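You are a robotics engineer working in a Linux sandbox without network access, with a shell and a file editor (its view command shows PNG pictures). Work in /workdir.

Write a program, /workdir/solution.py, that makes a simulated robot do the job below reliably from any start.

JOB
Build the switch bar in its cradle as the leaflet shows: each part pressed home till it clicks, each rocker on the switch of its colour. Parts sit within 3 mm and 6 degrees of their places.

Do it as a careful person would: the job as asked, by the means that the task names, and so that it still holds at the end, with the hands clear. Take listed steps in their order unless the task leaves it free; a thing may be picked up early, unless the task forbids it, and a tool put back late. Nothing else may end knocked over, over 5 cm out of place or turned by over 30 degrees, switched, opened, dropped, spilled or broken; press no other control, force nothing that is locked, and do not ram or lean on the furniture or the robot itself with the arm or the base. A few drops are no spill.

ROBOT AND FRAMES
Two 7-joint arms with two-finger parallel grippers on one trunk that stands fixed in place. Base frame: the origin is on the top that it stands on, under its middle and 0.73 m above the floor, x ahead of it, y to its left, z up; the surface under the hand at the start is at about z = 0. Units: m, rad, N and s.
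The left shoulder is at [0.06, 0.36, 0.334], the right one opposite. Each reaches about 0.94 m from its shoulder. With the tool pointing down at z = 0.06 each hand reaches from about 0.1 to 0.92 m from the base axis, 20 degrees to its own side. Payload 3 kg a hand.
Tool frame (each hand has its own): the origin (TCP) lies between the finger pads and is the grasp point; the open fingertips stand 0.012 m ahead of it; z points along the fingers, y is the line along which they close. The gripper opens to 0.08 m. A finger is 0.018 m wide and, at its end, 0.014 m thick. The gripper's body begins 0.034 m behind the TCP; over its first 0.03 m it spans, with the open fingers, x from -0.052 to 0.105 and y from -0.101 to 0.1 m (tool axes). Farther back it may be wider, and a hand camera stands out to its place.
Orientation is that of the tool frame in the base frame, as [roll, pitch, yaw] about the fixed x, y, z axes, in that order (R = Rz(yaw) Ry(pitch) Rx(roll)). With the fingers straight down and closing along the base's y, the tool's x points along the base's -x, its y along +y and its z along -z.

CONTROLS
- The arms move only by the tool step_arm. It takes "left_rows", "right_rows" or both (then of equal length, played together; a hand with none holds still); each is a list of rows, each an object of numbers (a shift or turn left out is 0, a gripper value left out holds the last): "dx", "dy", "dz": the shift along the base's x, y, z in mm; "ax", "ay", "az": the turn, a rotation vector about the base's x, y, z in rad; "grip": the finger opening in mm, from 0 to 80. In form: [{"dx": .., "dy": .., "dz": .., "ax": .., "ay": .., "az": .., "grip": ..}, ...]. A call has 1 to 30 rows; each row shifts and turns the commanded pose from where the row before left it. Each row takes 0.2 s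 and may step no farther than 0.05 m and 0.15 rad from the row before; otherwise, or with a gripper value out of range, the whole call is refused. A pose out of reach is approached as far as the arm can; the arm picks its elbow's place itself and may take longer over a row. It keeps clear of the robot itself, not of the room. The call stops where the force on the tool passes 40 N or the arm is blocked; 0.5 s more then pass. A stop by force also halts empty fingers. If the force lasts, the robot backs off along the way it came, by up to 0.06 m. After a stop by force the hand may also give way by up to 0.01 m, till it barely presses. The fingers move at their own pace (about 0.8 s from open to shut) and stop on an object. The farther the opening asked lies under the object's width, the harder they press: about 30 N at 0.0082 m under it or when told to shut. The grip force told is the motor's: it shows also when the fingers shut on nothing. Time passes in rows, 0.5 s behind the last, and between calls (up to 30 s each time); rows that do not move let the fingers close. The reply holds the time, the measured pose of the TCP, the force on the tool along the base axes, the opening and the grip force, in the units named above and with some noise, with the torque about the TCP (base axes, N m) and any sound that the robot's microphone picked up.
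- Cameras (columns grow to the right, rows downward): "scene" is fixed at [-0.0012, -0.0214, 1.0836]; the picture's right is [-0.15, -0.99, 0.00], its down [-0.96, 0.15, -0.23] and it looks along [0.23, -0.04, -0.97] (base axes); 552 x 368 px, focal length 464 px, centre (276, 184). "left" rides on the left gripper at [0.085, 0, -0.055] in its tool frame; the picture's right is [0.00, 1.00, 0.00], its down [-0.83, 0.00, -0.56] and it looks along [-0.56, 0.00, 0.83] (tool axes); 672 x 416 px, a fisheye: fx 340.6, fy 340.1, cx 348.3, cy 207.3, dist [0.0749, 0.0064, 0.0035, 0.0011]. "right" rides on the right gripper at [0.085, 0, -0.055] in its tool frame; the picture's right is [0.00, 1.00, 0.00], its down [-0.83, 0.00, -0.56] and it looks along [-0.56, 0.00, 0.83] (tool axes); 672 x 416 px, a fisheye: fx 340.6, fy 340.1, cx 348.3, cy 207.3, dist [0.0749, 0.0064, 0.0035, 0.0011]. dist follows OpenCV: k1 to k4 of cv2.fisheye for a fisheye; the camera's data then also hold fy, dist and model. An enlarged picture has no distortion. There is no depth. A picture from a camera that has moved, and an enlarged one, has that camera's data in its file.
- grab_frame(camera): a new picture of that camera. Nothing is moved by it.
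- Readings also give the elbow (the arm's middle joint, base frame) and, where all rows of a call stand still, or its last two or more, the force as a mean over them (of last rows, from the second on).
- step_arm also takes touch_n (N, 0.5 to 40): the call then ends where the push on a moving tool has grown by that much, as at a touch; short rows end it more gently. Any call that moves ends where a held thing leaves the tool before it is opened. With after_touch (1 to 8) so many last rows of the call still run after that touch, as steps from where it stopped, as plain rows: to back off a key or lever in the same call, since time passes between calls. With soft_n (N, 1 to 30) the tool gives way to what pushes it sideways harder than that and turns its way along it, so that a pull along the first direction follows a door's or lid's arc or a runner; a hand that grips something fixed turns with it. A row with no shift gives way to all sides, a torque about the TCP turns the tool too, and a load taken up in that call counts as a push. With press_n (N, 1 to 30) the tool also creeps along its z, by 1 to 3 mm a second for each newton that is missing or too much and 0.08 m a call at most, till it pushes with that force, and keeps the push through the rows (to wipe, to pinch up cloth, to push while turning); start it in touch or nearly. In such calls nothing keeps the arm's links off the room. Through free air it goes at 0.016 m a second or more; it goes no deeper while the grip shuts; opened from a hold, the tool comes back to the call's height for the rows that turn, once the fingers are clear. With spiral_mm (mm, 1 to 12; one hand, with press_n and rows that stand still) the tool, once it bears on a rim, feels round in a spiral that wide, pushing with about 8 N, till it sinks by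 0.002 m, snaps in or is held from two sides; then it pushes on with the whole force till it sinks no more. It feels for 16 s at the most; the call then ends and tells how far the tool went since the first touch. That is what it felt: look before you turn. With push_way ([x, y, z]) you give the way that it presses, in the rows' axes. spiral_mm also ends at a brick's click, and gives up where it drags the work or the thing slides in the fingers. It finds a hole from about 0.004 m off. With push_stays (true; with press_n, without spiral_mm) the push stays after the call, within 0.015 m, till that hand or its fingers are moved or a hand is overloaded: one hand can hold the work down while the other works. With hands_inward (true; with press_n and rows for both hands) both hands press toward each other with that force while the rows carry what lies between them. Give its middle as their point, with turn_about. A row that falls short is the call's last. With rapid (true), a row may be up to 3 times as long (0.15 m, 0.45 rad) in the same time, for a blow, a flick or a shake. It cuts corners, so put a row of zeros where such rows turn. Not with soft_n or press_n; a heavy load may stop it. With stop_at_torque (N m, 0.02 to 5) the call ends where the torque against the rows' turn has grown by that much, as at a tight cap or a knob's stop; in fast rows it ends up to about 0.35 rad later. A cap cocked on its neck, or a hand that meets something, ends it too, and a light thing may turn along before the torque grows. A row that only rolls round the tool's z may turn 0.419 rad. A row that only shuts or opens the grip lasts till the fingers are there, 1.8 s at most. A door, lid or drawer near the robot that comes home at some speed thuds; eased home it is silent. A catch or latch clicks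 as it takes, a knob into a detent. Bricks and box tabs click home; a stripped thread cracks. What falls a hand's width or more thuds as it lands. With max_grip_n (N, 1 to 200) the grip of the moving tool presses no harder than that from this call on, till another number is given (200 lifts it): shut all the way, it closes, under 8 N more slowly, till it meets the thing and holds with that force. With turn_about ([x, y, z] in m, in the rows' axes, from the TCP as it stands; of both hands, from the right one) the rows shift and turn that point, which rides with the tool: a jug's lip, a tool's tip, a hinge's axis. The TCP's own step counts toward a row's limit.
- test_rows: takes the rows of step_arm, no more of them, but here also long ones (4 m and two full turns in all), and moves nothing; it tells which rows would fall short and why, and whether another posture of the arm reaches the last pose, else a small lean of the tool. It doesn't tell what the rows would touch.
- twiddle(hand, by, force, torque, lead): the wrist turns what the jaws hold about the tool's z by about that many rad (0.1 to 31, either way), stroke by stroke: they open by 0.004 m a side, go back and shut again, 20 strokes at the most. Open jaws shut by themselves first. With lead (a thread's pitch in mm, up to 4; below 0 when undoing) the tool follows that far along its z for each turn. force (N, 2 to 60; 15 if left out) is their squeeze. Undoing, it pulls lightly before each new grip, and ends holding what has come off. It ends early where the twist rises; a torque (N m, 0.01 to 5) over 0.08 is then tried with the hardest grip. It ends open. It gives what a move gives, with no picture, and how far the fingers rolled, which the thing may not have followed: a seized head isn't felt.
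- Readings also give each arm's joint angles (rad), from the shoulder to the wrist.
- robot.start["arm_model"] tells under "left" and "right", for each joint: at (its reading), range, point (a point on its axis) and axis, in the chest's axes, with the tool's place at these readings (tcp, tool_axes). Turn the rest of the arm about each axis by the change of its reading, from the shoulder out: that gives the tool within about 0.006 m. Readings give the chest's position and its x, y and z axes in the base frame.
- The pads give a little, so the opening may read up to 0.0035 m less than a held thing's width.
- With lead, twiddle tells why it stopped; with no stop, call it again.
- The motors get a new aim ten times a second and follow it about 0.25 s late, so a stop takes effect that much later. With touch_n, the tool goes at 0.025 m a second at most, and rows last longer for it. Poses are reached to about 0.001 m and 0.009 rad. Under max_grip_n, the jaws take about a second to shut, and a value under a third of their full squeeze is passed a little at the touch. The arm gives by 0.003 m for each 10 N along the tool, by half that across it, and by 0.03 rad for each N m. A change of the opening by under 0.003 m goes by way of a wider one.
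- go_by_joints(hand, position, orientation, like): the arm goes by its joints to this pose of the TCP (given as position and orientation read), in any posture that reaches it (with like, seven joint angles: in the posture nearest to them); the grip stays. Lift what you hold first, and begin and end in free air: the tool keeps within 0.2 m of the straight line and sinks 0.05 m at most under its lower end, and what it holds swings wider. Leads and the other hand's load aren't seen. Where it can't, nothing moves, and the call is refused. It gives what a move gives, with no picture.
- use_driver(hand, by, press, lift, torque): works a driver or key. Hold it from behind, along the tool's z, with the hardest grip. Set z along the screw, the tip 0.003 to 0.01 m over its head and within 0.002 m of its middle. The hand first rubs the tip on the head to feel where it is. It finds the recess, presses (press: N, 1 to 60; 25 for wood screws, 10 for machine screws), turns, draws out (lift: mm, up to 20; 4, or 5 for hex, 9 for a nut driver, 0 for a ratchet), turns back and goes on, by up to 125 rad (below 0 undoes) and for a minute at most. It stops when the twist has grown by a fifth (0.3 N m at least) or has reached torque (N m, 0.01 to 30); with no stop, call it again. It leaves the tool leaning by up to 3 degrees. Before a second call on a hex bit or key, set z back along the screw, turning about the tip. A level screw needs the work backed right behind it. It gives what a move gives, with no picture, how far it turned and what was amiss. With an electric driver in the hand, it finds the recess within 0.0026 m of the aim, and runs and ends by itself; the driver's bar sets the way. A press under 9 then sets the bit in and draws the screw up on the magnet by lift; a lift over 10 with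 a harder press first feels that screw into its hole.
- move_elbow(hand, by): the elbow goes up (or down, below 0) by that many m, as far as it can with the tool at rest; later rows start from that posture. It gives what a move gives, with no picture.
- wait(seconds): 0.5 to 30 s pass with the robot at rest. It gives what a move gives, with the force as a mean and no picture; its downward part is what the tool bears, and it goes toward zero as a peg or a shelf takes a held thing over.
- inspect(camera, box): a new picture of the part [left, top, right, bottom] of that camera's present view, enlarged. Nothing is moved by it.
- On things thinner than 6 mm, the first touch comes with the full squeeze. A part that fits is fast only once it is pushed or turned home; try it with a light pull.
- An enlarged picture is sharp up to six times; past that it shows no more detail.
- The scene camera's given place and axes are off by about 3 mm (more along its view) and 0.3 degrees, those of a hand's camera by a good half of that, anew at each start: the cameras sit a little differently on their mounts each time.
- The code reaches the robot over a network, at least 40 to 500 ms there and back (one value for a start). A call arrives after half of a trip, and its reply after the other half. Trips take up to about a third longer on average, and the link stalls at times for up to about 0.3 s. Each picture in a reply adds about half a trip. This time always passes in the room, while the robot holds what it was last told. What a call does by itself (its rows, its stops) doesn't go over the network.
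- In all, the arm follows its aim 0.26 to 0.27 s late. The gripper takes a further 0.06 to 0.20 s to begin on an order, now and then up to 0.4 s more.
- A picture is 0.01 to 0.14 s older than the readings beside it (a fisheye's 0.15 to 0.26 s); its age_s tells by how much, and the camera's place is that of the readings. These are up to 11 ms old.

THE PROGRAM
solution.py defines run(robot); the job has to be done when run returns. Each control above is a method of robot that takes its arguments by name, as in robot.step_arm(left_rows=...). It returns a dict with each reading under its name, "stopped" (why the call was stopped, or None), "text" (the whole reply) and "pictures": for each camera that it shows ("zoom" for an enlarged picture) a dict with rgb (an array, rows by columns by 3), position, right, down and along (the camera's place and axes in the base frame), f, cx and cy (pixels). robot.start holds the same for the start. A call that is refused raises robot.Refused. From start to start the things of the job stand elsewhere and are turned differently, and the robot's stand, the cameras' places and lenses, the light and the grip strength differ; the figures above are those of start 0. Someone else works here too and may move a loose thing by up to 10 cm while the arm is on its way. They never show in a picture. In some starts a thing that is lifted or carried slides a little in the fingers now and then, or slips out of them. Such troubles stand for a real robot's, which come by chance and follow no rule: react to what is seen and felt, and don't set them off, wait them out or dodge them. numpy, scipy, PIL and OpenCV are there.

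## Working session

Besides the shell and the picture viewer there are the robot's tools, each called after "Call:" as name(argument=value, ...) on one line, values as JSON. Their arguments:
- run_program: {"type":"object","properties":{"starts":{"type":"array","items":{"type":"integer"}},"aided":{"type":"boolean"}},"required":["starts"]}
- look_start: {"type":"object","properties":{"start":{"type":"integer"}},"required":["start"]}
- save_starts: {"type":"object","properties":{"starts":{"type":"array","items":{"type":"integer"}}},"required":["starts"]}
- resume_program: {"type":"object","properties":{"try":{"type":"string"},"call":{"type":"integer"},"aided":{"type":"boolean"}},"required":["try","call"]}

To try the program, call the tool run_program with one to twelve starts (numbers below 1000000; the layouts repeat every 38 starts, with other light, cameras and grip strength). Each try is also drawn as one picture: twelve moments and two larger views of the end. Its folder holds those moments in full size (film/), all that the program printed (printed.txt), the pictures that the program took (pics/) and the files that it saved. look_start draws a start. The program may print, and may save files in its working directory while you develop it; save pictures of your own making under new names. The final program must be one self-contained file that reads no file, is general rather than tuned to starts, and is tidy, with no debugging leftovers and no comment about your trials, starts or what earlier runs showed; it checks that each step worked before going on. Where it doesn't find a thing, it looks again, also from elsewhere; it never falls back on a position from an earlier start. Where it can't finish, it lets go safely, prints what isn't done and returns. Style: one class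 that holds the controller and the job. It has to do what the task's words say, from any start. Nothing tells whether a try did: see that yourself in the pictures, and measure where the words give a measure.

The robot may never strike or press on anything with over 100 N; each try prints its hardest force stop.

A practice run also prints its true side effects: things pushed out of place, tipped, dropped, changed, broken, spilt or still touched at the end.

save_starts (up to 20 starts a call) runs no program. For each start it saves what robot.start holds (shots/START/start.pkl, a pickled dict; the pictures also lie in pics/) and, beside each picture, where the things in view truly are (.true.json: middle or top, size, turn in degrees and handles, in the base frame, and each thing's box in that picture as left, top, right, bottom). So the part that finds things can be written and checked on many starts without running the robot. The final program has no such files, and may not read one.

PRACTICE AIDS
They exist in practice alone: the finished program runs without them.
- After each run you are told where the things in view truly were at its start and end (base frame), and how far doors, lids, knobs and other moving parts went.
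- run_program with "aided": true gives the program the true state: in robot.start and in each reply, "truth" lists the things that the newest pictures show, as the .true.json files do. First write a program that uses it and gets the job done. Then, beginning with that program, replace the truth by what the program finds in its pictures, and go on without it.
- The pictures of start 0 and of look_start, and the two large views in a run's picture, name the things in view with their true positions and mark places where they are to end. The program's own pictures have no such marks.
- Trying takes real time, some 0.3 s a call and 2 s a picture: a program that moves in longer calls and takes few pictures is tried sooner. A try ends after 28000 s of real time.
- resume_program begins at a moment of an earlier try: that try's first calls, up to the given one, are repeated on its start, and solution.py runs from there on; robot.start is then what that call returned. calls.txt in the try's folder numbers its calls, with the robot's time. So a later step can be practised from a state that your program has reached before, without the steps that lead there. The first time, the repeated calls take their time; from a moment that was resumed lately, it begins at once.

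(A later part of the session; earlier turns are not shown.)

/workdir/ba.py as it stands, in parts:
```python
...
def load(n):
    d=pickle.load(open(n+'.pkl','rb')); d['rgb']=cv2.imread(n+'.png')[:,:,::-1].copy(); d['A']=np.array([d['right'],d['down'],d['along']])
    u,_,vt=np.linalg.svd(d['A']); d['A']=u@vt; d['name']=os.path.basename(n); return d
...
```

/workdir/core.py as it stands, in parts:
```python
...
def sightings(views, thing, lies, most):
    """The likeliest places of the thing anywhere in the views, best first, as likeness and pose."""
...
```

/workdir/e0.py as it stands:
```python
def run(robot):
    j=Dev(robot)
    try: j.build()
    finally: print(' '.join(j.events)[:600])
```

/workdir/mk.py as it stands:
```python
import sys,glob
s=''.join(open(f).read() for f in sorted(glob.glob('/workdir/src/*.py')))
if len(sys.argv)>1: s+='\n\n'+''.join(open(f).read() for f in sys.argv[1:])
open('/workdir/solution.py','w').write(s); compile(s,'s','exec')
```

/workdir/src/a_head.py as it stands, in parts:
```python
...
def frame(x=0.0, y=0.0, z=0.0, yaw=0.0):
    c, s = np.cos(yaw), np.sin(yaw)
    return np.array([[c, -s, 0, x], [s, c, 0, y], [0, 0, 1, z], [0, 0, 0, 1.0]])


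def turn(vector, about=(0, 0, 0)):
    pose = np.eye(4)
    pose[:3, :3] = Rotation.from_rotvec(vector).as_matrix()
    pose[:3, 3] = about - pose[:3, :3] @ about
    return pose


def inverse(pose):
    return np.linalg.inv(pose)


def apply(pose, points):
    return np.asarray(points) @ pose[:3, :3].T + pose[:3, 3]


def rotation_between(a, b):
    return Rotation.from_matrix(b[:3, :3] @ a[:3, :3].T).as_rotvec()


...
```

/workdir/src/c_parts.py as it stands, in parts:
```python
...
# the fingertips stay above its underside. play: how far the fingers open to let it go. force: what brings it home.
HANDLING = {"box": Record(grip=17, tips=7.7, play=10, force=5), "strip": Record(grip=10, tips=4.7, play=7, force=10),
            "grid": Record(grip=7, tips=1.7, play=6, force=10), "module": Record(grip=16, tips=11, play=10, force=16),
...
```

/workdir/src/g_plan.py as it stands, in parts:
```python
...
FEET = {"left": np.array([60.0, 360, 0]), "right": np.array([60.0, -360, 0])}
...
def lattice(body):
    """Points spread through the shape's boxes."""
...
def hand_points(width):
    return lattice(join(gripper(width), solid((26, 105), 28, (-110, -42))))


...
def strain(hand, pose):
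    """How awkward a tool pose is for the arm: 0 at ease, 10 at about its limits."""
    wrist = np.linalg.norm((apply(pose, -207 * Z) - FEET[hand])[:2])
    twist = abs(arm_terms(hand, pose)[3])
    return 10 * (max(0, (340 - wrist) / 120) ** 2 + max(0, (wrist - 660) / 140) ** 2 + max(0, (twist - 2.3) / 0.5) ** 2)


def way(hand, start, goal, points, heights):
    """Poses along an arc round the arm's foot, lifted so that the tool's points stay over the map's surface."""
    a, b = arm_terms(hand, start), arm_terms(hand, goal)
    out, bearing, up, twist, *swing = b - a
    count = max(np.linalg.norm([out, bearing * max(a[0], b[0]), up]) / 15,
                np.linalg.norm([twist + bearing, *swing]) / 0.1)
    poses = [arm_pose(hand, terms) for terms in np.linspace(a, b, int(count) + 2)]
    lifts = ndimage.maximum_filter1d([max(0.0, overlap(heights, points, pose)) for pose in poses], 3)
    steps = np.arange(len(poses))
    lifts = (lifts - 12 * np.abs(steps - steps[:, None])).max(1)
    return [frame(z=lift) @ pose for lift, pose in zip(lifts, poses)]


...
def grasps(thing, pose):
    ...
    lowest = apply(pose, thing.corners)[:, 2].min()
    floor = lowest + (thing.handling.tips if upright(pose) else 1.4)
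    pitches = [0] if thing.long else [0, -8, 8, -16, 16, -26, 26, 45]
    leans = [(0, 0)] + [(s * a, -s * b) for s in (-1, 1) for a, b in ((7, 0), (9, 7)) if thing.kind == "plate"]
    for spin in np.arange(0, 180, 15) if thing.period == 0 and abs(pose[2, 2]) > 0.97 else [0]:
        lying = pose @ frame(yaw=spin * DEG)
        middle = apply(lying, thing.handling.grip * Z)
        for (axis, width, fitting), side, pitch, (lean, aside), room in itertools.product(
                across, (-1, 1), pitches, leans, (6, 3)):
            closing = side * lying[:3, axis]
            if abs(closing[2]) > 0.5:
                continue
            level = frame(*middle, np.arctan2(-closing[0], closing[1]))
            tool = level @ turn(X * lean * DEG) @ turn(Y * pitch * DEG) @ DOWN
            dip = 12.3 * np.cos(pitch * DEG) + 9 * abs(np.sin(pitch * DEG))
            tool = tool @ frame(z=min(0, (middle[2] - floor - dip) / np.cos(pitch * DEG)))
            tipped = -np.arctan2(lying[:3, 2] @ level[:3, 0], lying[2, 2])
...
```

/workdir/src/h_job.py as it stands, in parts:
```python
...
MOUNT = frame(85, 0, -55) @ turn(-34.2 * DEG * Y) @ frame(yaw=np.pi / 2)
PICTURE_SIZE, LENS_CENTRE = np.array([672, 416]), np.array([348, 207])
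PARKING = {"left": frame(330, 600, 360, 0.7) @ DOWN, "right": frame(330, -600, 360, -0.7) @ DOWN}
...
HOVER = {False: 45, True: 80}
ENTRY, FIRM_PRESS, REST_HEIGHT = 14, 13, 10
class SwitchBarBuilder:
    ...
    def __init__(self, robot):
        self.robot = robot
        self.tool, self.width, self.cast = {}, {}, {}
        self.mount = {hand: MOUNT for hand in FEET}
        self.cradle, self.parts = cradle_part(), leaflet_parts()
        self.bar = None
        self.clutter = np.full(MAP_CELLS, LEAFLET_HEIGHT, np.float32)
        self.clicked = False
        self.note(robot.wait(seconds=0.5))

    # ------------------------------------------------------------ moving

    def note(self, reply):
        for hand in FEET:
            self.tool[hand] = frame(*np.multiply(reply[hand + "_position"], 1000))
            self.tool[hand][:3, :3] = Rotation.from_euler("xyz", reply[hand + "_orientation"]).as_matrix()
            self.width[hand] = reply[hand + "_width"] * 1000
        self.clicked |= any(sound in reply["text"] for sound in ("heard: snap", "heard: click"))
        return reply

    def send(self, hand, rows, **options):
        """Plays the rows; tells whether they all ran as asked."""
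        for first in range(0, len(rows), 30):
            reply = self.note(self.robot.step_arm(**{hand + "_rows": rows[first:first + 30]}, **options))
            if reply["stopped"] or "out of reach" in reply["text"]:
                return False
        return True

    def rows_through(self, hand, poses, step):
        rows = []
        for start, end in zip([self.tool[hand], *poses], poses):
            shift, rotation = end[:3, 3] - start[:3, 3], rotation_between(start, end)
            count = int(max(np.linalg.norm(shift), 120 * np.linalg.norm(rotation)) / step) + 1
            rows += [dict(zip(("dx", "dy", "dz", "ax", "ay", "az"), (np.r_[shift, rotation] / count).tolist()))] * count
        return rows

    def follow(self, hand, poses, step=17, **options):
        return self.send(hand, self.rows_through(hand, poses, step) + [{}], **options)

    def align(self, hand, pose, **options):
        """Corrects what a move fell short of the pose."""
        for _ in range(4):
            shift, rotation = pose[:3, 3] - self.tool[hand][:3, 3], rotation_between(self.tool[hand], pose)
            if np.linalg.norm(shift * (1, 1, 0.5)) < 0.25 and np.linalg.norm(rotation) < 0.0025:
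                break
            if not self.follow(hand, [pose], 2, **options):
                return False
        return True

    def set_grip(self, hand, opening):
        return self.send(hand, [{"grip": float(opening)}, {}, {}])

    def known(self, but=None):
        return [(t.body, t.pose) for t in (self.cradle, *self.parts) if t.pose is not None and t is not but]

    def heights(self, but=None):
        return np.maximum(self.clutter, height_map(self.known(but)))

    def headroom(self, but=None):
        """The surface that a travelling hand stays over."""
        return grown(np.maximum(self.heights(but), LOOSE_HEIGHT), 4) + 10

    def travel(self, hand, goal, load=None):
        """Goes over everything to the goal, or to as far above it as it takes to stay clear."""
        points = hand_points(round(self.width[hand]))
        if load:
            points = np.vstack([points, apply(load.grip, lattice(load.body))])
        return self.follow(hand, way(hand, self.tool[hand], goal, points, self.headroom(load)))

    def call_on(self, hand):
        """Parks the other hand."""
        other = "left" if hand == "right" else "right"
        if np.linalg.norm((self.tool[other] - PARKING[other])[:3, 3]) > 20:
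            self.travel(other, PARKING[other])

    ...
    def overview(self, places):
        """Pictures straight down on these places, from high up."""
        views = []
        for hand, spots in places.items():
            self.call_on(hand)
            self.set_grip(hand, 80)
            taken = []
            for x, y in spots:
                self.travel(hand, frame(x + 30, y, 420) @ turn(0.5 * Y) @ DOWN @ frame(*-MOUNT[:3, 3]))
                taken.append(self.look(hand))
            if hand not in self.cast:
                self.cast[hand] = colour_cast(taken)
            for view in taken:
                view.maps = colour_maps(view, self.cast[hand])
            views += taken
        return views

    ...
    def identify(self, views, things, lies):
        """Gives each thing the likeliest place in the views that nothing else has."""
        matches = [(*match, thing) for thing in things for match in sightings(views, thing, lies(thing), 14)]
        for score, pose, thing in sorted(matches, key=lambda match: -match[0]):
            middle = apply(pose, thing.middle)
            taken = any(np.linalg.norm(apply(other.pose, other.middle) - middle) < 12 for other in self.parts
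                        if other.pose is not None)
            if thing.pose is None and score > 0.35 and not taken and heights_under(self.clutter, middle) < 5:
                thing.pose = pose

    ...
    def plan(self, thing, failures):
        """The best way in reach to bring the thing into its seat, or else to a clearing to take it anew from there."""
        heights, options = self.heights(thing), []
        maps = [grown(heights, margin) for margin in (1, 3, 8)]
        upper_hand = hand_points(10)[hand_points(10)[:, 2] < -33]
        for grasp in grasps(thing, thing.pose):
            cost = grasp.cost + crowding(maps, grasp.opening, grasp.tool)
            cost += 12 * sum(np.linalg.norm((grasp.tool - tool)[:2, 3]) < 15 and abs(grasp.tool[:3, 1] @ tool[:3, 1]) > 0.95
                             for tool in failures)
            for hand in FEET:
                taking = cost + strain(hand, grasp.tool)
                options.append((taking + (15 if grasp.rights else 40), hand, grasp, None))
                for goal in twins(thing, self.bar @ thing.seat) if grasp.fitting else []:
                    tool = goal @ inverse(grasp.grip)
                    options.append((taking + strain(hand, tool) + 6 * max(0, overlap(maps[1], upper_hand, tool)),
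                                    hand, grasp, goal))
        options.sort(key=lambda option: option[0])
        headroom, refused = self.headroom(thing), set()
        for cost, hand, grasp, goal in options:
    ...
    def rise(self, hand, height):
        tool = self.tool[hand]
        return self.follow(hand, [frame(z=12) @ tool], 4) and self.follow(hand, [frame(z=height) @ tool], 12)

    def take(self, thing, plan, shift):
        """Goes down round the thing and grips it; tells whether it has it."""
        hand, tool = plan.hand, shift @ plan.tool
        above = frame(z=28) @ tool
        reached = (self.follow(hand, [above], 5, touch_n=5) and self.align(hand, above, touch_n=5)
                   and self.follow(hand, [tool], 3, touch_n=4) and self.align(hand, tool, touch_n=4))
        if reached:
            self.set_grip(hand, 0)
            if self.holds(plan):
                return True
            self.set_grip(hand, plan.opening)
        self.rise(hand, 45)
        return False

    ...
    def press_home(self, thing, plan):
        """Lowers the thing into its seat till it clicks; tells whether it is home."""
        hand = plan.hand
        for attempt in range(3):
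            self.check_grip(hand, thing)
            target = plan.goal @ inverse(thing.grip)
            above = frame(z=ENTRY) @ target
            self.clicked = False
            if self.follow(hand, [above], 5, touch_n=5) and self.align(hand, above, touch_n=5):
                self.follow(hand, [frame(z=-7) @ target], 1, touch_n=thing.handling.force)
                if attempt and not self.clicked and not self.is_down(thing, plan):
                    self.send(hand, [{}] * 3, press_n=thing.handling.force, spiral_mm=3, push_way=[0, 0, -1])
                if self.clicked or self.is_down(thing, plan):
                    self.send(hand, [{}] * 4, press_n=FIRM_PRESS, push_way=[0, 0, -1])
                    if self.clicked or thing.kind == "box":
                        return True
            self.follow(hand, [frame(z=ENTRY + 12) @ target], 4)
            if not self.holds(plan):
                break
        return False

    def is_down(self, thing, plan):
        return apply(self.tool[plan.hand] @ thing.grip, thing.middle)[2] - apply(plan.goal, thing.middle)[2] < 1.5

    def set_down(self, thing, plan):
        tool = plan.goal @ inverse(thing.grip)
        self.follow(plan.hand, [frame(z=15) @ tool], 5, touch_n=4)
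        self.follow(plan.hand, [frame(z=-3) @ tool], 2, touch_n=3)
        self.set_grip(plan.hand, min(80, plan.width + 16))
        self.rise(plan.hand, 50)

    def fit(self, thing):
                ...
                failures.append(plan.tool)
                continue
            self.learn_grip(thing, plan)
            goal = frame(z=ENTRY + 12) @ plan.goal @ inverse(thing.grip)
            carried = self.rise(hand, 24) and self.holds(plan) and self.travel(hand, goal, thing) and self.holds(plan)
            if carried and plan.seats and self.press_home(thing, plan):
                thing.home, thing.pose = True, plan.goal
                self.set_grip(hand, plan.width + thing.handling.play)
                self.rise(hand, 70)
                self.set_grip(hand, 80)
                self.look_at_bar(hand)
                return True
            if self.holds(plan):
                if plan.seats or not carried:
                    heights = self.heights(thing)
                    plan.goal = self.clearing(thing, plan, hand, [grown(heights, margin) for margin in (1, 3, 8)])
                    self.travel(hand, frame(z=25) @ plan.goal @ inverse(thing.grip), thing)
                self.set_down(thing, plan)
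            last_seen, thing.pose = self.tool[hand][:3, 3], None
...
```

```bash
cd /workdir; cat runs/023_start0/log.txt | cut -c1-220
```

```text
arrive   0.4  -0.7   0.0 | -3.0 -0.4 -6.8 q [0 0 0 0 0 0 0] time_s: 21.4
left_position: [0.2954, -0.0607, 0.08]
left_orientation: [-3.142, 0.003, 1.564]
left_wrist_force: [0.2, 0.0, 0.6]
left_wrist_torque: [0.05, -0.02, 0.02]
left_width: 0.0797
left_finger_force: 0.0
left_joint angles: [0.616, 0.33, 0.398, 2.447, -0.321, 0.405, -0.286]
left_elbow: [0.1844, 0
 dx 0.4   0.3  -0.7   0.1 | -3.0 -0.4 -6.8 q [-2  0  0  0  0  0  0]
 dx 0.4   0.3  -0.7   0.0 | -3.0 -0.4 -6.8 q [-2  0  0  0  0  0  0]
 dx 0.4   1.3  -1.5   1.1 | -3.0 -0.4 -6.8 q [-2  0  2 -5  2  3 -2]
 dx 0.4   1.2  -1.5   1.1 | -3.0 -0.4 -6.8 q [-2  0  2 -5  2  3 -2]
 dx 0.4   1.2  -1.7   0.1 | -3.0 -0.4 -6.8 q [ 0  3  0 -5 -2  2  0]
 dx 0.4   2.3  -1.9   0.1 | -3.0 -0.4 -6.8 q [-2  5  0 -9 -2  3 -2]
 dx 0.4   2.3  -1.9   0.1 | -3.0 -0.4 -6.8 q [-2  5  0 -7 -2  2 -2]
 dx 0.4   2.1  -1.8   1.3 | -3.0 -0.4 -6.8 q [-3  2  2 -7  2  5 -4]
 dx -0.4   2.1  -1.8   1.3 | -3.0 -0.4 -6.8 q [-3  2  2 -7  2  5 -4]
 dx -0.4   2.1  -1.7   0.1 | -3.0 -0.4 -6.8 q [-2  5  0 -9 -2  2 -2]
 dx -0.4   2.1  -1.7   0.2 | -3.0 -0.4 -6.8 q [-2  5  0 -7 -2  2 -2]
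 dx -0.4   2.1  -1.7   0.2 | -3.0 -0.4 -6.8 q [-2  5  0 -7 -2  2 -2]
 az 0.002   1.6  -2.2   1.2 | -4.0  5.6 -1.8 q [-7  3  5 -9 10  9 -7]
 az 0.002   1.8  -2.3   0.0 | -4.0  5.6 -1.8 q [ -5   5   3 -11   7   7  -5]
 az 0.002   1.8  -2.3   0.1 | -4.0  5.6 -1.8 q [ -5   5   3 -11   7   7  -5]
 az 0.002   1.8  -2.3   1.3 | -3.0  5.6  7.2 q [-5  3  5 -9 10  9  2]
 az 0.002   1.8  -2.4   1.3 | -3.0  5.6  7.2 q [-5  3  5 -9 10  9  2]
 az 0.002   0.8  -2.1   0.1 | -3.0  5.6  7.2 q [-2  5  3 -7  9  5  5]
 az -0.002   0.8  -2.1   0.1 | -3.0  5.6  7.2 q [-2  5  3 -7  9  5  5]
 az -0.002   0.8  -2.1   0.1 | -3.0  5.6  7.2 q [-2  5  3 -7  9  5  5]
 az -0.002   0.9  -2.1   0.1 | -3.0  5.6  7.2 q [-2  5  3 -7  9  5  5]
 ax 0.002   0.9  -2.1   0.1 | -3.0  5.6  7.2 q [-2  5  3 -7  9  5  5]
 ax 0.002   0.8  -2.1   0.1 | -3.0  5.6  7.2 q [-2  5  3 -7  9  5  5]
 ax 0.002   0.8  -2.1   0.1 | -3.0  5.6  7.2 q [-2  5  3 -7  9  5  5]
 ax 0.002   1.0  -1.1   0.4 |  5.0  3.6  7.2 q [  2   3   0 -11   3  16   8]
 ax 0.002   1.0  -1.1   0.3 |  5.0  3.6  7.2 q [  2   3   0 -11   3  16   8]
 hop   1.0  -0.5   0.5 |  5.0  3.6  7.2 q [-2  2  2 -7  5 16  8]
 hop   0.9  -1.3  -0.3 |  5.0  3.6  7.2 q [  0   5   0 -11   2  16  12]
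 hop   1.2  -1.7   0.4 |  5.0  3.6  7.2 q [  0   3   2 -12   2  17  10]
 hop   1.9  -2.1   0.5 |  5.0  3.6  7.2 q [ -2   5   3 -14   2  19  10]
 hop   1.2  -2.2   0.9 |  5.0  3.6  7.2 q [ -3   3   5 -12   2  19  10]
 hop+.3   1.7  -2.0   1.3 |  5.0  3.6  7.2 q [ -5   3   7 -14   3  21   8]
 hop+.3   1.9  -1.8   0.6 |  5.0  3.6  7.2 q [ -5   5   5 -14   0  19  10]
 hop+.3   2.1  -2.4   1.2 |  5.0  3.6  7.2 q [ -7   5   7 -16   0  21  10]
 smallhop-.3   1.7  -1.3   0.6 |  5.0  3.6  7.2 q [ -7   3   7 -12   0  19  10]
 smallhop-.3   1.8  -1.5  -0.3 |  5.0  3.6  7.2 q [ -5   7   5 -12  -4  16  12]
 smallhop-.3   0.8  -1.1   1.1 |  5.0  3.6  7.2 q [-7  2  9 -9  0 19 12]
```

```bash
cd /workdir; python - <<'E'
s=open('src/h_job.py').read()
a=s.index('    def send(')
b=s.index('    def set_grip(')
s=s[:a]+'''    def send(self, hand, rows, **options):
        """Plays the rows; tells whether they all ran as asked."""
        for first in range(0, len(rows), 30):
            reply = self.note(self.robot.step_arm(**{hand + "_rows": rows[first:first + 30]}, **options))
            cut_short = reply["stopped"] or "out of reach" in reply["text"]
            if cut_short or "press_n" in options:
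                self.aim[hand], self.arrivals[hand] = self.tool[hand], 1
            if cut_short:
                return False
        return True

    def rows_through(self, hand, poses, step):
        rows = []
        for start, end in zip([self.aim[hand], *poses], poses):
            shift, rotation = end[:3, 3] - start[:3, 3], rotation_between(start, end)
            count = int(max(np.linalg.norm(shift), 120 * np.linalg.norm(rotation)) / step) + 1
            rows += [dict(zip(("dx", "dy", "dz", "ax", "ay", "az"), (np.r_[shift, rotation] / count).tolist()))] * count
        return rows

    def follow(self, hand, poses, step=17, **options):
        """Goes through the poses. The arm lands a little beside its aim, so the aim is averaged over arrivals."""
        if not self.send(hand, self.rows_through(hand, poses, step) + [{}], **options):
            return False
        self.arrivals[hand] += 1
        share, aim, reached = max(1 / self.arrivals[hand], 0.15), poses[-1], self.tool[hand]
        wrist = apply(aim, FLANGE)
        self.aim[hand] = (frame(*share * (apply(reached, FLANGE) - wrist))
                          @ turn(share * rotation_between(aim, reached), wrist) @ aim)
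        return True

    def lower(self, hand, target, height, beyond, step, force):
        """Goes to a height above the target, then straight down until it is there or feels the force."""
        if not self.follow(hand, [frame(z=height) @ target], 5, touch_n=5):
            return False
        slant = (self.tool[hand] - self.aim[hand])[:3, :3] @ FLANGE
        target = frame(*slant) @ target
        target[:3, :3] = self.aim[hand][:3, :3]
        return self.follow(hand, [frame(z=height - 1) @ target, frame(z=-beyond) @ target], step, touch_n=force)

'''+s[b:]
s=s.replace('''        self.note(robot.wait(seconds=0.5))
''','''        self.note(robot.wait(seconds=0.5))
        self.aim, self.arrivals = dict(self.tool), dict.fromkeys(FEET, 1)
''')
s=s.replace("PICTURE_SIZE, LENS_CENTRE","FLANGE = -110 * Z\nPICTURE_SIZE, LENS_CENTRE",1)
s=s.replace('''        above = frame(z=28) @ tool
        reached = (self.follow(hand, [above], 5, touch_n=5) and self.align(hand, above, touch_n=5)
                   and self.follow(hand, [tool], 3, touch_n=4) and self.align(hand, tool, touch_n=4))
        if reached:
''','''        if self.lower(hand, tool, 30, 0, 3, 4):
''')
s=s.replace('''            above = frame(z=ENTRY) @ target
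            self.clicked = False
            if self.follow(hand, [above], 5, touch_n=5) and self.align(hand, above, touch_n=5):
                self.follow(hand, [frame(z=-7) @ target], 1, touch_n=thing.handling.force)
                if attempt and not self.clicked and not self.is_down(thing, plan):
                    self.send(hand, [{}] * 3, press_n=thing.handling.force, spiral_mm=3, push_way=[0, 0, -1])
                if self.clicked or self.is_down(thing, plan):
                    self.send(hand, [{}] * 4, press_n=FIRM_PRESS, push_way=[0, 0, -1])
                    if self.clicked or thing.kind == "box":
                        return True
''','''            self.clicked = False
            self.lower(hand, target, ENTRY + 2, 7, 1, thing.handling.force)
            if attempt and not self.clicked and not self.is_down(thing, plan):
                self.send(hand, [{}] * 3, press_n=thing.handling.force, spiral_mm=3, push_way=[0, 0, -1])
            if self.clicked or self.is_down(thing, plan):
                self.send(hand, [{}] * 4, press_n=FIRM_PRESS, push_way=[0, 0, -1])
                if self.clicked or thing.kind == "box":
                    return True
''')
s=s.replace('''        tool = plan.goal @ inverse(thing.grip)
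        self.follow(plan.hand, [frame(z=15) @ tool], 5, touch_n=4)
        self.follow(plan.hand, [frame(z=-3) @ tool], 2, touch_n=3)
        self.set_grip(plan.hand, min(80, plan.width + 16))
''','''        self.lower(plan.hand, plan.goal @ inverse(thing.grip), 15, 3, 2, 3)
        self.set_grip(plan.hand, plan.opening)
''')
s=s.replace("tool = self.tool[hand]\n        return self.follow(hand, [frame(z=12)","tool = self.aim[hand]\n        return self.follow(hand, [frame(z=12)")
s=s.replace("way(hand, self.tool[hand],","way(hand, self.aim[hand],")
open('src/h_job.py','w').write(s)
s=open('src/g_plan.py').read()
s=s.replace("across, (-1, 1), pitches, leans, (6, 3)):","across, (-1, 1), pitches, leans, (3,) if thing.kind == \"grid\" else (6, 3)):")
open('src/g_plan.py','w').write(s)
s=open('src/c_parts.py').read()
s=s.replace("play=10, force=5)","play=10, force=12)")
open('src/c_parts.py','w').write(s)
E
python mk.py dbg.py e0.py
```

```text
(no output)
```

Call:
run_program(starts=[0], aided=true)

```text
start 0: the program ran to its end; ended at 1065 s after 448 calls; force stops 0; side effects: none; picture: runs/024_start0/film.png
truly, at the start (base frame, m): grey back box middle [0.393, 0.032, 0.013], turned -80.0 degrees; red terminal strip middle [0.37, -0.211, 0.008], turned -70.0 degrees; blue terminal strip middle [0.191, -0.174, 0.008], turned 65.0 degrees; black grid middle [0.487, 0.084, 0.015], turned -90.0 degrees; black pilot module middle [0.224, -0.02, 0.014], turned 85.0 degrees; red switch module middle [0.254, 0.177, 0.013], turned 136.0 degrees; blue switch module middle [0.182, -0.078, 0.013], turned 119.0 degrees; grey dimmer module middle [0.214, 0.031, 0.014], turned 85.0 degrees; white outlet module middle [0.282, 0.128, 0.011],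 turned -100.0 degrees; white outlet module middle [0.369, 0.183, 0.011], turned -178.0 degrees; white face plate middle [0.488, -0.136, 0.015], turned -90.0 degrees; orange lens middle [0.438, -0.274, 0.007], turned 105.0 degrees; red rocker middle [0.189, -0.254, 0.006], turned 51.0 degrees; blue rocker middle [0.4, -0.293, 0.006], turned 4.0 degrees; cream dimmer knob middle [0.246, -0.413, 0.008], turned 60.0 degrees; switch bar leaflet middle [0.636, -0.06, 0.133], turned -90.0 degrees
truly, at the end (base frame, m): grey back box middle [0.294, -0.06, 0.021], turned -90.0 degrees; red terminal strip middle [0.294, -0.02, 0.019], turned 90.0 degrees; black grid middle [0.294, -0.06, 0.034], turned -90.0 degrees; black pilot module middle [0.295, 0.0, 0.043], turned -90.0 degrees; red switch module middle [0.295, -0.024, 0.042], turned 90.0 degrees; blue switch module middle [0.295, -0.048, 0.042], turned -90.0 degrees; grey dimmer module middle [0.295, -0.072, 0.043], turned -90.0 degrees; white outlet module middle [0.295, -0.096, 0.04], turned -90.0 degrees; white outlet module middle [0.295, -0.12, 0.04], turned 90.0 degrees; white face plate middle [0.294, -0.06, 0.043], turned 90.0 degrees; orange lens middle [0.295, 0.0, 0.057], turned 15.0 degrees; red rocker middle [0.295, -0.024, 0.056], turned -90.0 degrees; blue rocker middle [0.295, -0.048, 0.056], turned -90.0 degrees; cream dimmer knob middle [0.295, -0.072, 0.058], turned 165.0 degrees; yellow bulb middle [0.435, 0.56, 0.041], turned -90.0 degrees; wooden lamp base middle [0.305, 0.52, 0.017], turned -90.0 degrees
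The switch bar is built.
pilot:reloc
```

```bash
cd /workdir; cat runs/024_start0/log.txt | grep -v "heard: snap\|press_n" | cut -c1-150
```

```text
cal left True [ 0.6  0.7  0.5  0.1 -0.2 -0.1] cradle [295.  -60.1] -89.93
cal right True [-1.7 -0.6  2.3  0.1 -0.1  0. ] cradle [295.1 -59.9] -90.02
== back box t 123.2
 plan t=163.9 left seats=True cost 0 pitch 0 roll 0 w56 open 68 at [393.7  31.7   0. ] tests 2 cpu 0
 hover v15 True [-0.1 -1.   0.   0.   0.  -0. ]
 take True w 55.6 [-0.2 -0.1 -0.7 -0.2 -0.   0.2]
 grip v16 [ 0.4  0.2  0.7  0.2  0.  -0.2] bias [-0.1  0.  -0.   0.1  0.1 -0. ]
 slid v17 [ 0.1  0.   0.  -0.  -0.  -0. ] w 55.9
    {'touch_n': 5} 5 True [-0.   0.1 15.8 -0.1  0.1  0.2] F [0.0, -0.2, -1.2] 
    {'touch_n': 12} 26 False [ 0.3  0.3  0.1 -0.   0.   0.1] F [0.1, 0.1, 0.9] 
 home True
 bar v18 [-0.05, -0.09, 0.01] 0.73
== red strip t 209.6
 plan t=209.6 left seats=True cost 0 pitch 0 roll 0 w9 open 21 at [ 371.  -211.5    0. ] tests 2 cpu 0
 hover v19 True [0.7 0.4 0.  0.  0.  0.2]
 take True w 8.0 [ 0.4 -0.   1.1  0.3  0.   0.2]
 grip v20 [-0.3  0.1 -1.1 -0.3 -0.  -0.1] bias [ 1.   0.  -0.7 -0.   0.4 -0. ]
 slid v21 [-0.4 -0.   0.3 -0.  -0.1  0. ] w 8.0
    {'touch_n': 5} 4 True [-0.3  0.6 14.7  0.1 -0.   0.3] F [0.0, -1.0, -0.4] 
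    {'touch_n': 10} 24 False [-0.5 -0.4 -0.2  0.1  0.   0.4] F [-0.1, 0.0, 0.9] click
 home True
 bar v22 [0.26, -0.28, 0.13] 0.78
== blue strip t 251.9
 plan t=251.9 left seats=True cost 0 pitch 0 roll 0 w9 open 21 at [ 191.1 -174.4    0. ] tests 2 cpu 0
 hover v23 True [0.2 0.6 0.  0.  0.  0.1]
 take True w 8.4 [-0.2 -0.9  0.6 -0.3 -0.2  0.3]
 grip v24 [-0.4  0.2 -0.6  0.3  0.2  0.3] bias [ 0.6  0.  -0.5  0.3  0.2  0.1]
 slid v25 [-0.4 -0.   0.3  0.1 -0.6 -0.3] w 8.4
    {'touch_n': 5} 4 True [ 0.7  0.9 16.7 -0.2  0.1  0.4] F [0.4, 0.2, 0.7] 
    {'touch_n': 10} 25 False [-0.3 -0.1 -0.2 -0.1  0.3 -0.1] F [0.4, 0.1, 0.8] click
 home True
 bar v26 [0.68, 0.29, 0.14] 0.83
== grid t 299.4
 plan t=299.4 left seats=True cost 2 pitch 0 roll 0 w4 open 10 at [487.4  84.2  10. ] tests 2 cpu 0
 hover v27 True [ 0.2 -0.4  0.   0.   0.   0. ]
 take True w 2.8 [-1.2  1.   0.5  0.1  0.4 -0.2]
 grip v28 [ 1.4 -0.4 -0.5 -0.1 -0.4 -0.1] bias [ 0.4 -0.2 -0.3  0.1  0.3  0.1]
 slid v29 [ 0.3 -0.1  0.  -0.1  0.  -0. ] w 2.8
    {'touch_n': 5} 3 True [ 0.1  0.3 16.1  0.1  0.2 -0.3] F [0.0, 0.0, -0.3] 
    {'touch_n': 10} 26 False [-0.3 -1.1  0.3 -0.   0.2 -0.3] F [0.1, 1.0, 0.0] click
 home True
 bar v30 [0.45, 0.0, 0.07] 0.77
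== pilot t 339.0
 plan t=354.8 right seats=False cost 16 pitch 0 roll 0 w22 open 34 at [224.8 -19.6   0. ] tests 2 cpu 2
  ## EVENT reloc
 hover v31 True [-0.3  0.3 -0.   0.   0.  -0.2]
 take True w 20.9 [-0.5  1.   1.3  0.   0.1 -0.1]
 grip v32 [ 0.3  0.1 -1.3 -0.  -0.1 -0. ] bias [ 0.1  0.  -0.1  0.4  0.3 -0. ]
 find v33 True [199.6 120.1  71.8] [199.9 119.    0.    0.    0.   90.7]
 plan t=438.0 right seats=True cost 0 pitch 0 roll 0 w36 open 48 at [199.9 119.    0. ] tests 2 cpu 0
 hover v34 True [-0.2 -0.1  0.   0.   0.  -0.6]
 take True w 35.2 [ 0.5 -0.1 -1.7  0.2  0.1  0.1]
 grip v35 [-0.4  0.   1.7 -0.2 -0.1 -0. ] bias [ 0.1  0.  -0.3  0.   1.3  0. ]
 slid v36 [-0.1  0.   0.2 -0.  -0.2 -0. ] w 35.2
    {'touch_n': 5} 4 True [-0.4 -0.7 18.3  0.  -0.2 -0.1] F [1.1, -0.7, -0.3] 
    {'touch_n': 16} 26 False [ 0.2 -0.5 -0.1  0.  -0.2 -0.1] F [-0.3, -1.9, 1.7] click
 home True
 bar v37 [0.09, 0.53, 0.14] 0.84
== red switch t 487.3
 plan t=487.3 right seats=True cost 0 pitch 0 roll 0 w36 open 48 at [254.3 177.4  -0. ] tests 2 cpu 0
 hover v38 True [-0.3 -0.1  0.   0.   0.  -0.6]
 take True w 35.3 [-0.9  0.1  0.2  0.1  0.1  0.1]
 grip v39 [ 0.8  0.  -0.2 -0.1 -0.1  0. ] bias [-0.3  0.   0.1  0.2  1.  -0.1]
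 slid v40 [-0.1  0.  -0.   0.1  1.2 -0. ] w 35.3
    {'touch_n': 5} 6 True [ 0.3 -0.1 14.8  0.2  0.1 -0.2] F [0.2, -0.6, 0.6] 
    {'touch_n': 16} 25 False [-0.2 -0.7  0.4  0.1  0.1 -0.3] F [0.1, -0.7, 0.3] click
 home True
 bar v41 [-0.35, 0.36, -0.04] 0.78
== blue switch t 524.7
 plan t=537.2 left seats=True cost 0 pitch 0 roll 0 w36 open 48 at [182.7 -77.8   0. ] tests 2 cpu 1
 hover v42 True [0.7 0.7 0.  0.  0.  0.2]
 take True w 35.1 [-1.3  0.7  0.5 -0.2 -0.1  0.3]
 grip v43 [ 1.3  0.2 -0.5  0.2  0.1 -0. ] bias [-0.2 -0.   0.   0.1  0.9 -0. ]
 slid v44 [-0.   0.   0.   0.  -0.1 -0. ] w 35.1
    {'touch_n': 5} 5 True [-0.8  0.3 15.6  0.2 -0.  -0.1] F [0.5, -0.7, -0.2] 
    {'touch_n': 16} 25 False [ 0.6  0.6  0.2  0.1 -0.  -0.1] F [0.0, 1.0, 0.8] click
 home True
 bar v45 [0.04, 0.52, 0.01] 0.76
== dimmer t 588.1
 plan t=588.1 left seats=True cost 1 pitch 0 roll 0 w36 open 48 at [214.4  30.7   0. ] tests 2 cpu 0
 hover v46 True [ 0.3  0.5  0.   0.   0.  -0.1]
 take True w 35.1 [ 0.7  0.1  0.6 -0.   0.  -0.2]
 grip v47 [-0.9  0.1 -0.6  0.  -0.   0. ] bias [ 0.   0.  -0.1 -0.   0.4  0. ]
 slid v48 [-0.1  0.   0.1  0.1 -0.2  0. ] w 35.1
    {'touch_n': 5} 5 True [-0.4  0.2 15.8  0.   0.  -0.1] F [-0.4, 1.3, -0.2] 
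    {'touch_n': 16} 25 False [ 0.2  0.5 -0.3  0.   0.  -0.1] F [-1.8, 1.2, -0.2] click
 home True
 bar v49 [0.02, 0.61, -0.15] 0.74
== first outlet t 634.5
 plan t=650.4 right seats=True cost 0 pitch 0 roll 0 w36 open 48 at [283.  127.8   0. ] tests 2 cpu 0
 hover v50 True [-0.5  0.9  0.   0.   0.  -0.4]
 take True w 35.1 [ 1.3  0.2 -0.8 -0.  -0.3  0. ]
 grip v51 [-1.3  0.   0.8  0.   0.3  0.1] bias [ 0.3 -0.  -0.5 -0.2  1.4  0.1]
 slid v52 [ 0.2  0.  -0.   0.  -0.4  0. ] w 35.1
    {'touch_n': 5} 6 True [-0.6 -0.3 16.5 -0.  -0.3 -0. ] F [0.0, 0.4, -0.3] 
    {'touch_n': 16} 25 True [-0.3 -0.4 -0.3 -0.2 -0.5  0.1] F [-1.7, -0.4, 13.9] click
 home True
 bar v53 [0.59, 0.75, -0.46] 0.74
== second outlet t 701.5
 plan t=712.4 left seats=True cost 0 pitch 0 roll 0 w36 open 48 at [368.8 182.8   0. ] tests 2 cpu 0
 hover v54 True [-0.1  0.6  0.   0.   0.   0.2]
 take True w 35.1 [-0.5  0.3 -0.9 -0.3  0.3 -0.2]
 grip v55 [ 0.5  0.1  0.9  0.3 -0.3 -0. ] bias [-0.3  0.  -0.2  0.1  1.8 -0. ]
 slid v56 [ 0.1 -0.  -0.   0.  -0.1  0. ] w 35.1
    {'touch_n': 5} 5 True [-0.6 -0.1 17.3  0.2 -0.2  0.2] F [-0.2, -0.6, 0.3] 
    {'touch_n': 16} 26 False [-0.3  0.4 -0.2  0.  -0.1  0.1] F [-0.5, 1.0, 1.5] click
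 home True
 bar v57 [0.48, 0.77, -0.28] 0.77
== face plate t 756.8
 plan t=756.8 left seats=True cost 4 pitch 0 roll 0 w58 open 80 at [ 489.2 -136.3   10. ] tests 2 cpu 0
 hover v58 True [0.5 0.6 0.  0.  0.  0.1]
 take True w 57.5 [-0.4 -0.6  0.6 -0.   0.1  0.2]
 grip v59 [ 0.7  0.1 -0.7  0.  -0.2  0.4] bias [ 0.1  0.  -0.2 -0.1  0.1  0.1]
 slid v60 [-0.   0.   0.1  0.  -0.  -0.1] w 57.5
    {'touch_n': 5} 4 True [ 0.3 -0.6 15.   0.  -0.   0.2] F [0.1, -0.4, -0.7] 
    {'touch_n': 10} 25 False [ 0.4 -0.4  0.1  0.  -0.   0.2] F [-0.3, -0.3, 0.8] click
 home True
 bar v61 [0.85, 0.9, 0.01] 0.77
== lens t 798.7
 plan t=816.0 right seats=True cost 0 pitch 0 roll 0 w16 open 28 at [ 438.2 -274.2    0. ] tests 2 cpu 2
 hover v62 True [ 0.2 -0.2 -0.   0.   0.   0. ]
 take True w 14.7 [-0.2  0.8 -0.1 -0.1  0.  -0. ]
 grip v63 [-0.   0.1  0.1  0.1 -0.   0. ] bias [ 0.5  0.  -0.4 -0.  -0.7 -0. ]
 slid v64 [ 0. -0. -0. -0. -0. -0.] w 14.7
    {'touch_n': 5} 4 True [ 0.4 -0.2 16.8 -0.2  0.   0.1] F [-0.7, 0.2, 0.8] 
    {'touch_n': 7} 26 False [ 0.  -0.1  0.2 -0.1  0.   0.1] F [-0.9, -0.2, 0.1] click
 home True
 bar v65 [0.86, 1.06, 0.17] 0.83
== red rocker t 860.1
 plan t=873.2 left seats=True cost 1 pitch -16 roll 0 w28 open 40 at [ 189.5 -254.4    0. ] tests 8 cpu 1
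 hover v66 True [-0.1  0.4  0.   0.   0.  -0. ]
 take True w 27.1 [-0.6  0.   1.5 -0.   0.2  0.2]
 grip v67 [ 0.8  0.1 -1.6  0.1 -0.2 -0. ] bias [ 0.1  0.  -0.1  0.1  0.4 -0. ]
 slid v68 [ 0.   0.  -0.1  0.  -0.6 -0. ] w 27.1
    {'touch_n': 5} 3 True [ 0.2  0.2 15.7 -0.1  0.3 -0.2] F [0.4, -1.3, 1.0] 
    {'touch_n': 7} 26 False [ 0.2 -0.1  0.2 -0.1  0.4 -0.2] F [0.7, 0.9, 0.5] click
 home True
 bar v69 [0.72, 1.0, 0.27] 0.78
== blue rocker t 933.8
 plan t=947.9 right seats=True cost 0 pitch 0 roll 0 w28 open 40 at [ 400.8 -293.1    0. ] tests 2 cpu 0
 hover v70 True [-0.6 -0.2  0.   0.   0.   0.9]
 take True w 27.3 [ 0.3  1.2 -1.8 -0.1  0.1  0.1]
 grip v71 [ 0.  -0.   1.8  0.1 -0.1  0. ] bias [ 0.8  0.1 -0.6  0.1 -1.1  0. ]
 slid v72 [-0.2  0.  -0.  -0.   1.3  0. ] w 27.3
    {'touch_n': 5} 4 True [-0.1  0.2 16.8  0.2 -0.   0. ] F [-0.9, -0.5, 0.9] 
    {'touch_n': 7} 26 False [ 0.4 -0.5  0.2  0.2 -0.2  0.1] F [0.1, -0.3, 1.8] click
 home True
 bar v73 [0.85, 0.12, 0.15] 0.75
== knob t 990.9
 plan t=1004.5 right seats=True cost 6 pitch 16 roll 0 w20 open 32 at [ 246.7 -412.7    0. ] tests 17 cpu 3
 hover v74 True [0.9 0.2 0.  0.  0.  0. ]
 take True w 18.6 [-0.   0.3  1.  -0.1 -0.2  0.2]
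 grip v75 [ 0.2 -0.  -1.   0.   0.2  0. ] bias [-1.   0.1  0.7 -0.1 -1.1 -0. ]
 slid v76 [-0.2  0.   0.1 -0.   0.  -0. ] w 18.6
    {'touch_n': 5} 3 True [-0.7  0.2 15.1  0.1  0.   0.1] F [0.1, -0.3, -0.1] 
    {'touch_n': 7} 25 False [ 0.  -0.2  0.1  0.1 -0.1  0.2] F [0.7, -0.8, 0.9] click
 home True
 bar v77 [0.18, -0.18, 0.05] 0.73
```

```bash
cd /workdir; python - <<'E'
s=open('src/h_job.py').read()
s=s.replace('''            count = int(max(np.linalg.norm(shift), 120 * np.linalg.norm(rotation)) / step) + 1
''','''            count = int(max(np.linalg.norm(shift), 340 * np.linalg.norm(rotation)) / step) + 1
''')
s=s.replace('''    def follow(self, hand, poses, step=17, **options):
        """Goes through the poses. The arm lands a little beside its aim, so the aim is averaged over arrivals."""
        if not self.send(hand, self.rows_through(hand, poses, step) + [{}], **options):
''','''    def follow(self, hand, poses, step, grip=None, **options):
        """Goes through the poses. The arm lands a little beside its aim, so the aim is averaged over arrivals."""
        rows = self.rows_through(hand, poses, step) + [{}]
        if grip is not None:
            rows[0] = dict(rows[0], grip=float(grip))
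        if not self.send(hand, rows, **options):
''')
s=s.replace('''    def travel(self, hand, goal, load=None):
        """Goes over everything to the goal, or to as far above it as it takes to stay clear."""
        points = hand_points(round(self.width[hand]))
        if load:
            points = np.vstack([points, apply(load.grip, lattice(load.body))])
        return self.follow(hand, way(hand, self.aim[hand], goal, points, self.headroom(load)))
''','''    def travel(self, hand, goal, load=None, grip=None):
        """Goes over everything to the goal, or to as far above it as it takes to stay clear."""
        points = hand_points(round(grip or self.width[hand]))
        if load:
            points = np.vstack([points, apply(load.grip, lattice(load.body))])
        poses = way(hand, self.aim[hand], goal, points, self.headroom(load))
        return self.follow(hand, poses[:-1:2 if load else 3] + poses[-1:], 35 if load else 48, grip)
''')
s=s.replace('''            self.set_grip(hand, 80)
            taken = []
''','''            taken = []
''').replace("DOWN @ frame(*-MOUNT[:3, 3]))","DOWN @ frame(*-MOUNT[:3, 3]), grip=80)")
s=s.replace('''            self.set_grip(hand, plan.opening)
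            if not self.travel(hand, frame(z=HOVER[thing.long]) @ plan.tool):''','''            if not self.travel(hand, frame(z=HOVER[thing.long]) @ plan.tool, grip=plan.opening):''')
s=s.replace('''                self.rise(hand, 70)
                self.set_grip(hand, 80)
''','''                self.rise(hand, 40)
                self.follow(hand, [frame(z=35) @ self.aim[hand]], 12, grip=80)
''')
s=s.replace('''        tool = self.aim[hand]
        return self.follow(hand, [frame(z=12) @ tool], 4) and self.follow(hand, [frame(z=height) @ tool], 12)
''','''        return self.follow(hand, [frame(z=z) @ self.aim[hand] for z in (2, 5, 10, 17, height)], 12)
''')
s=s.replace("return self.send(hand, [{\"grip\": float(opening)}, {}, {}])","return self.send(hand, [{\"grip\": float(opening)}, {}])")
s=s.replace("self.lower(hand, target, ENTRY + 2, 7, 1, thing.handling.force)","self.lower(hand, target, ENTRY + 2, 8, 1.3, thing.handling.force)")
s=s.replace("taking = cost + strain(hand, grasp.tool)","taking = cost + strain(hand, grasp.tool) + (0 if hand == self.working else 1.5)")
s=s.replace('''        other = "left" if hand == "right" else "right"
''','''        self.working, other = hand, "left" if hand == "right" else "right"
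''')
s=s.replace("        self.bar = None\n","        self.bar, self.working = None, None\n")
s=s.replace("sightings(views, thing, lies(thing), 14)","sightings(views, thing, lies(thing), 14 if thing.kind == 'module' else 6)")
open('src/h_job.py','w').write(s)
s=open('src/g_plan.py').read()
s=s.replace("for pose in poses], 3)","for pose in poses], 5)").replace("np.linalg.norm([twist + bearing, *swing]) / 0.1)","np.linalg.norm([twist + bearing, *swing]) / 0.09)")
open('src/g_plan.py','w').write(s)
E
python mk.py dbg.py e0.py
```

```text
(no output)
```

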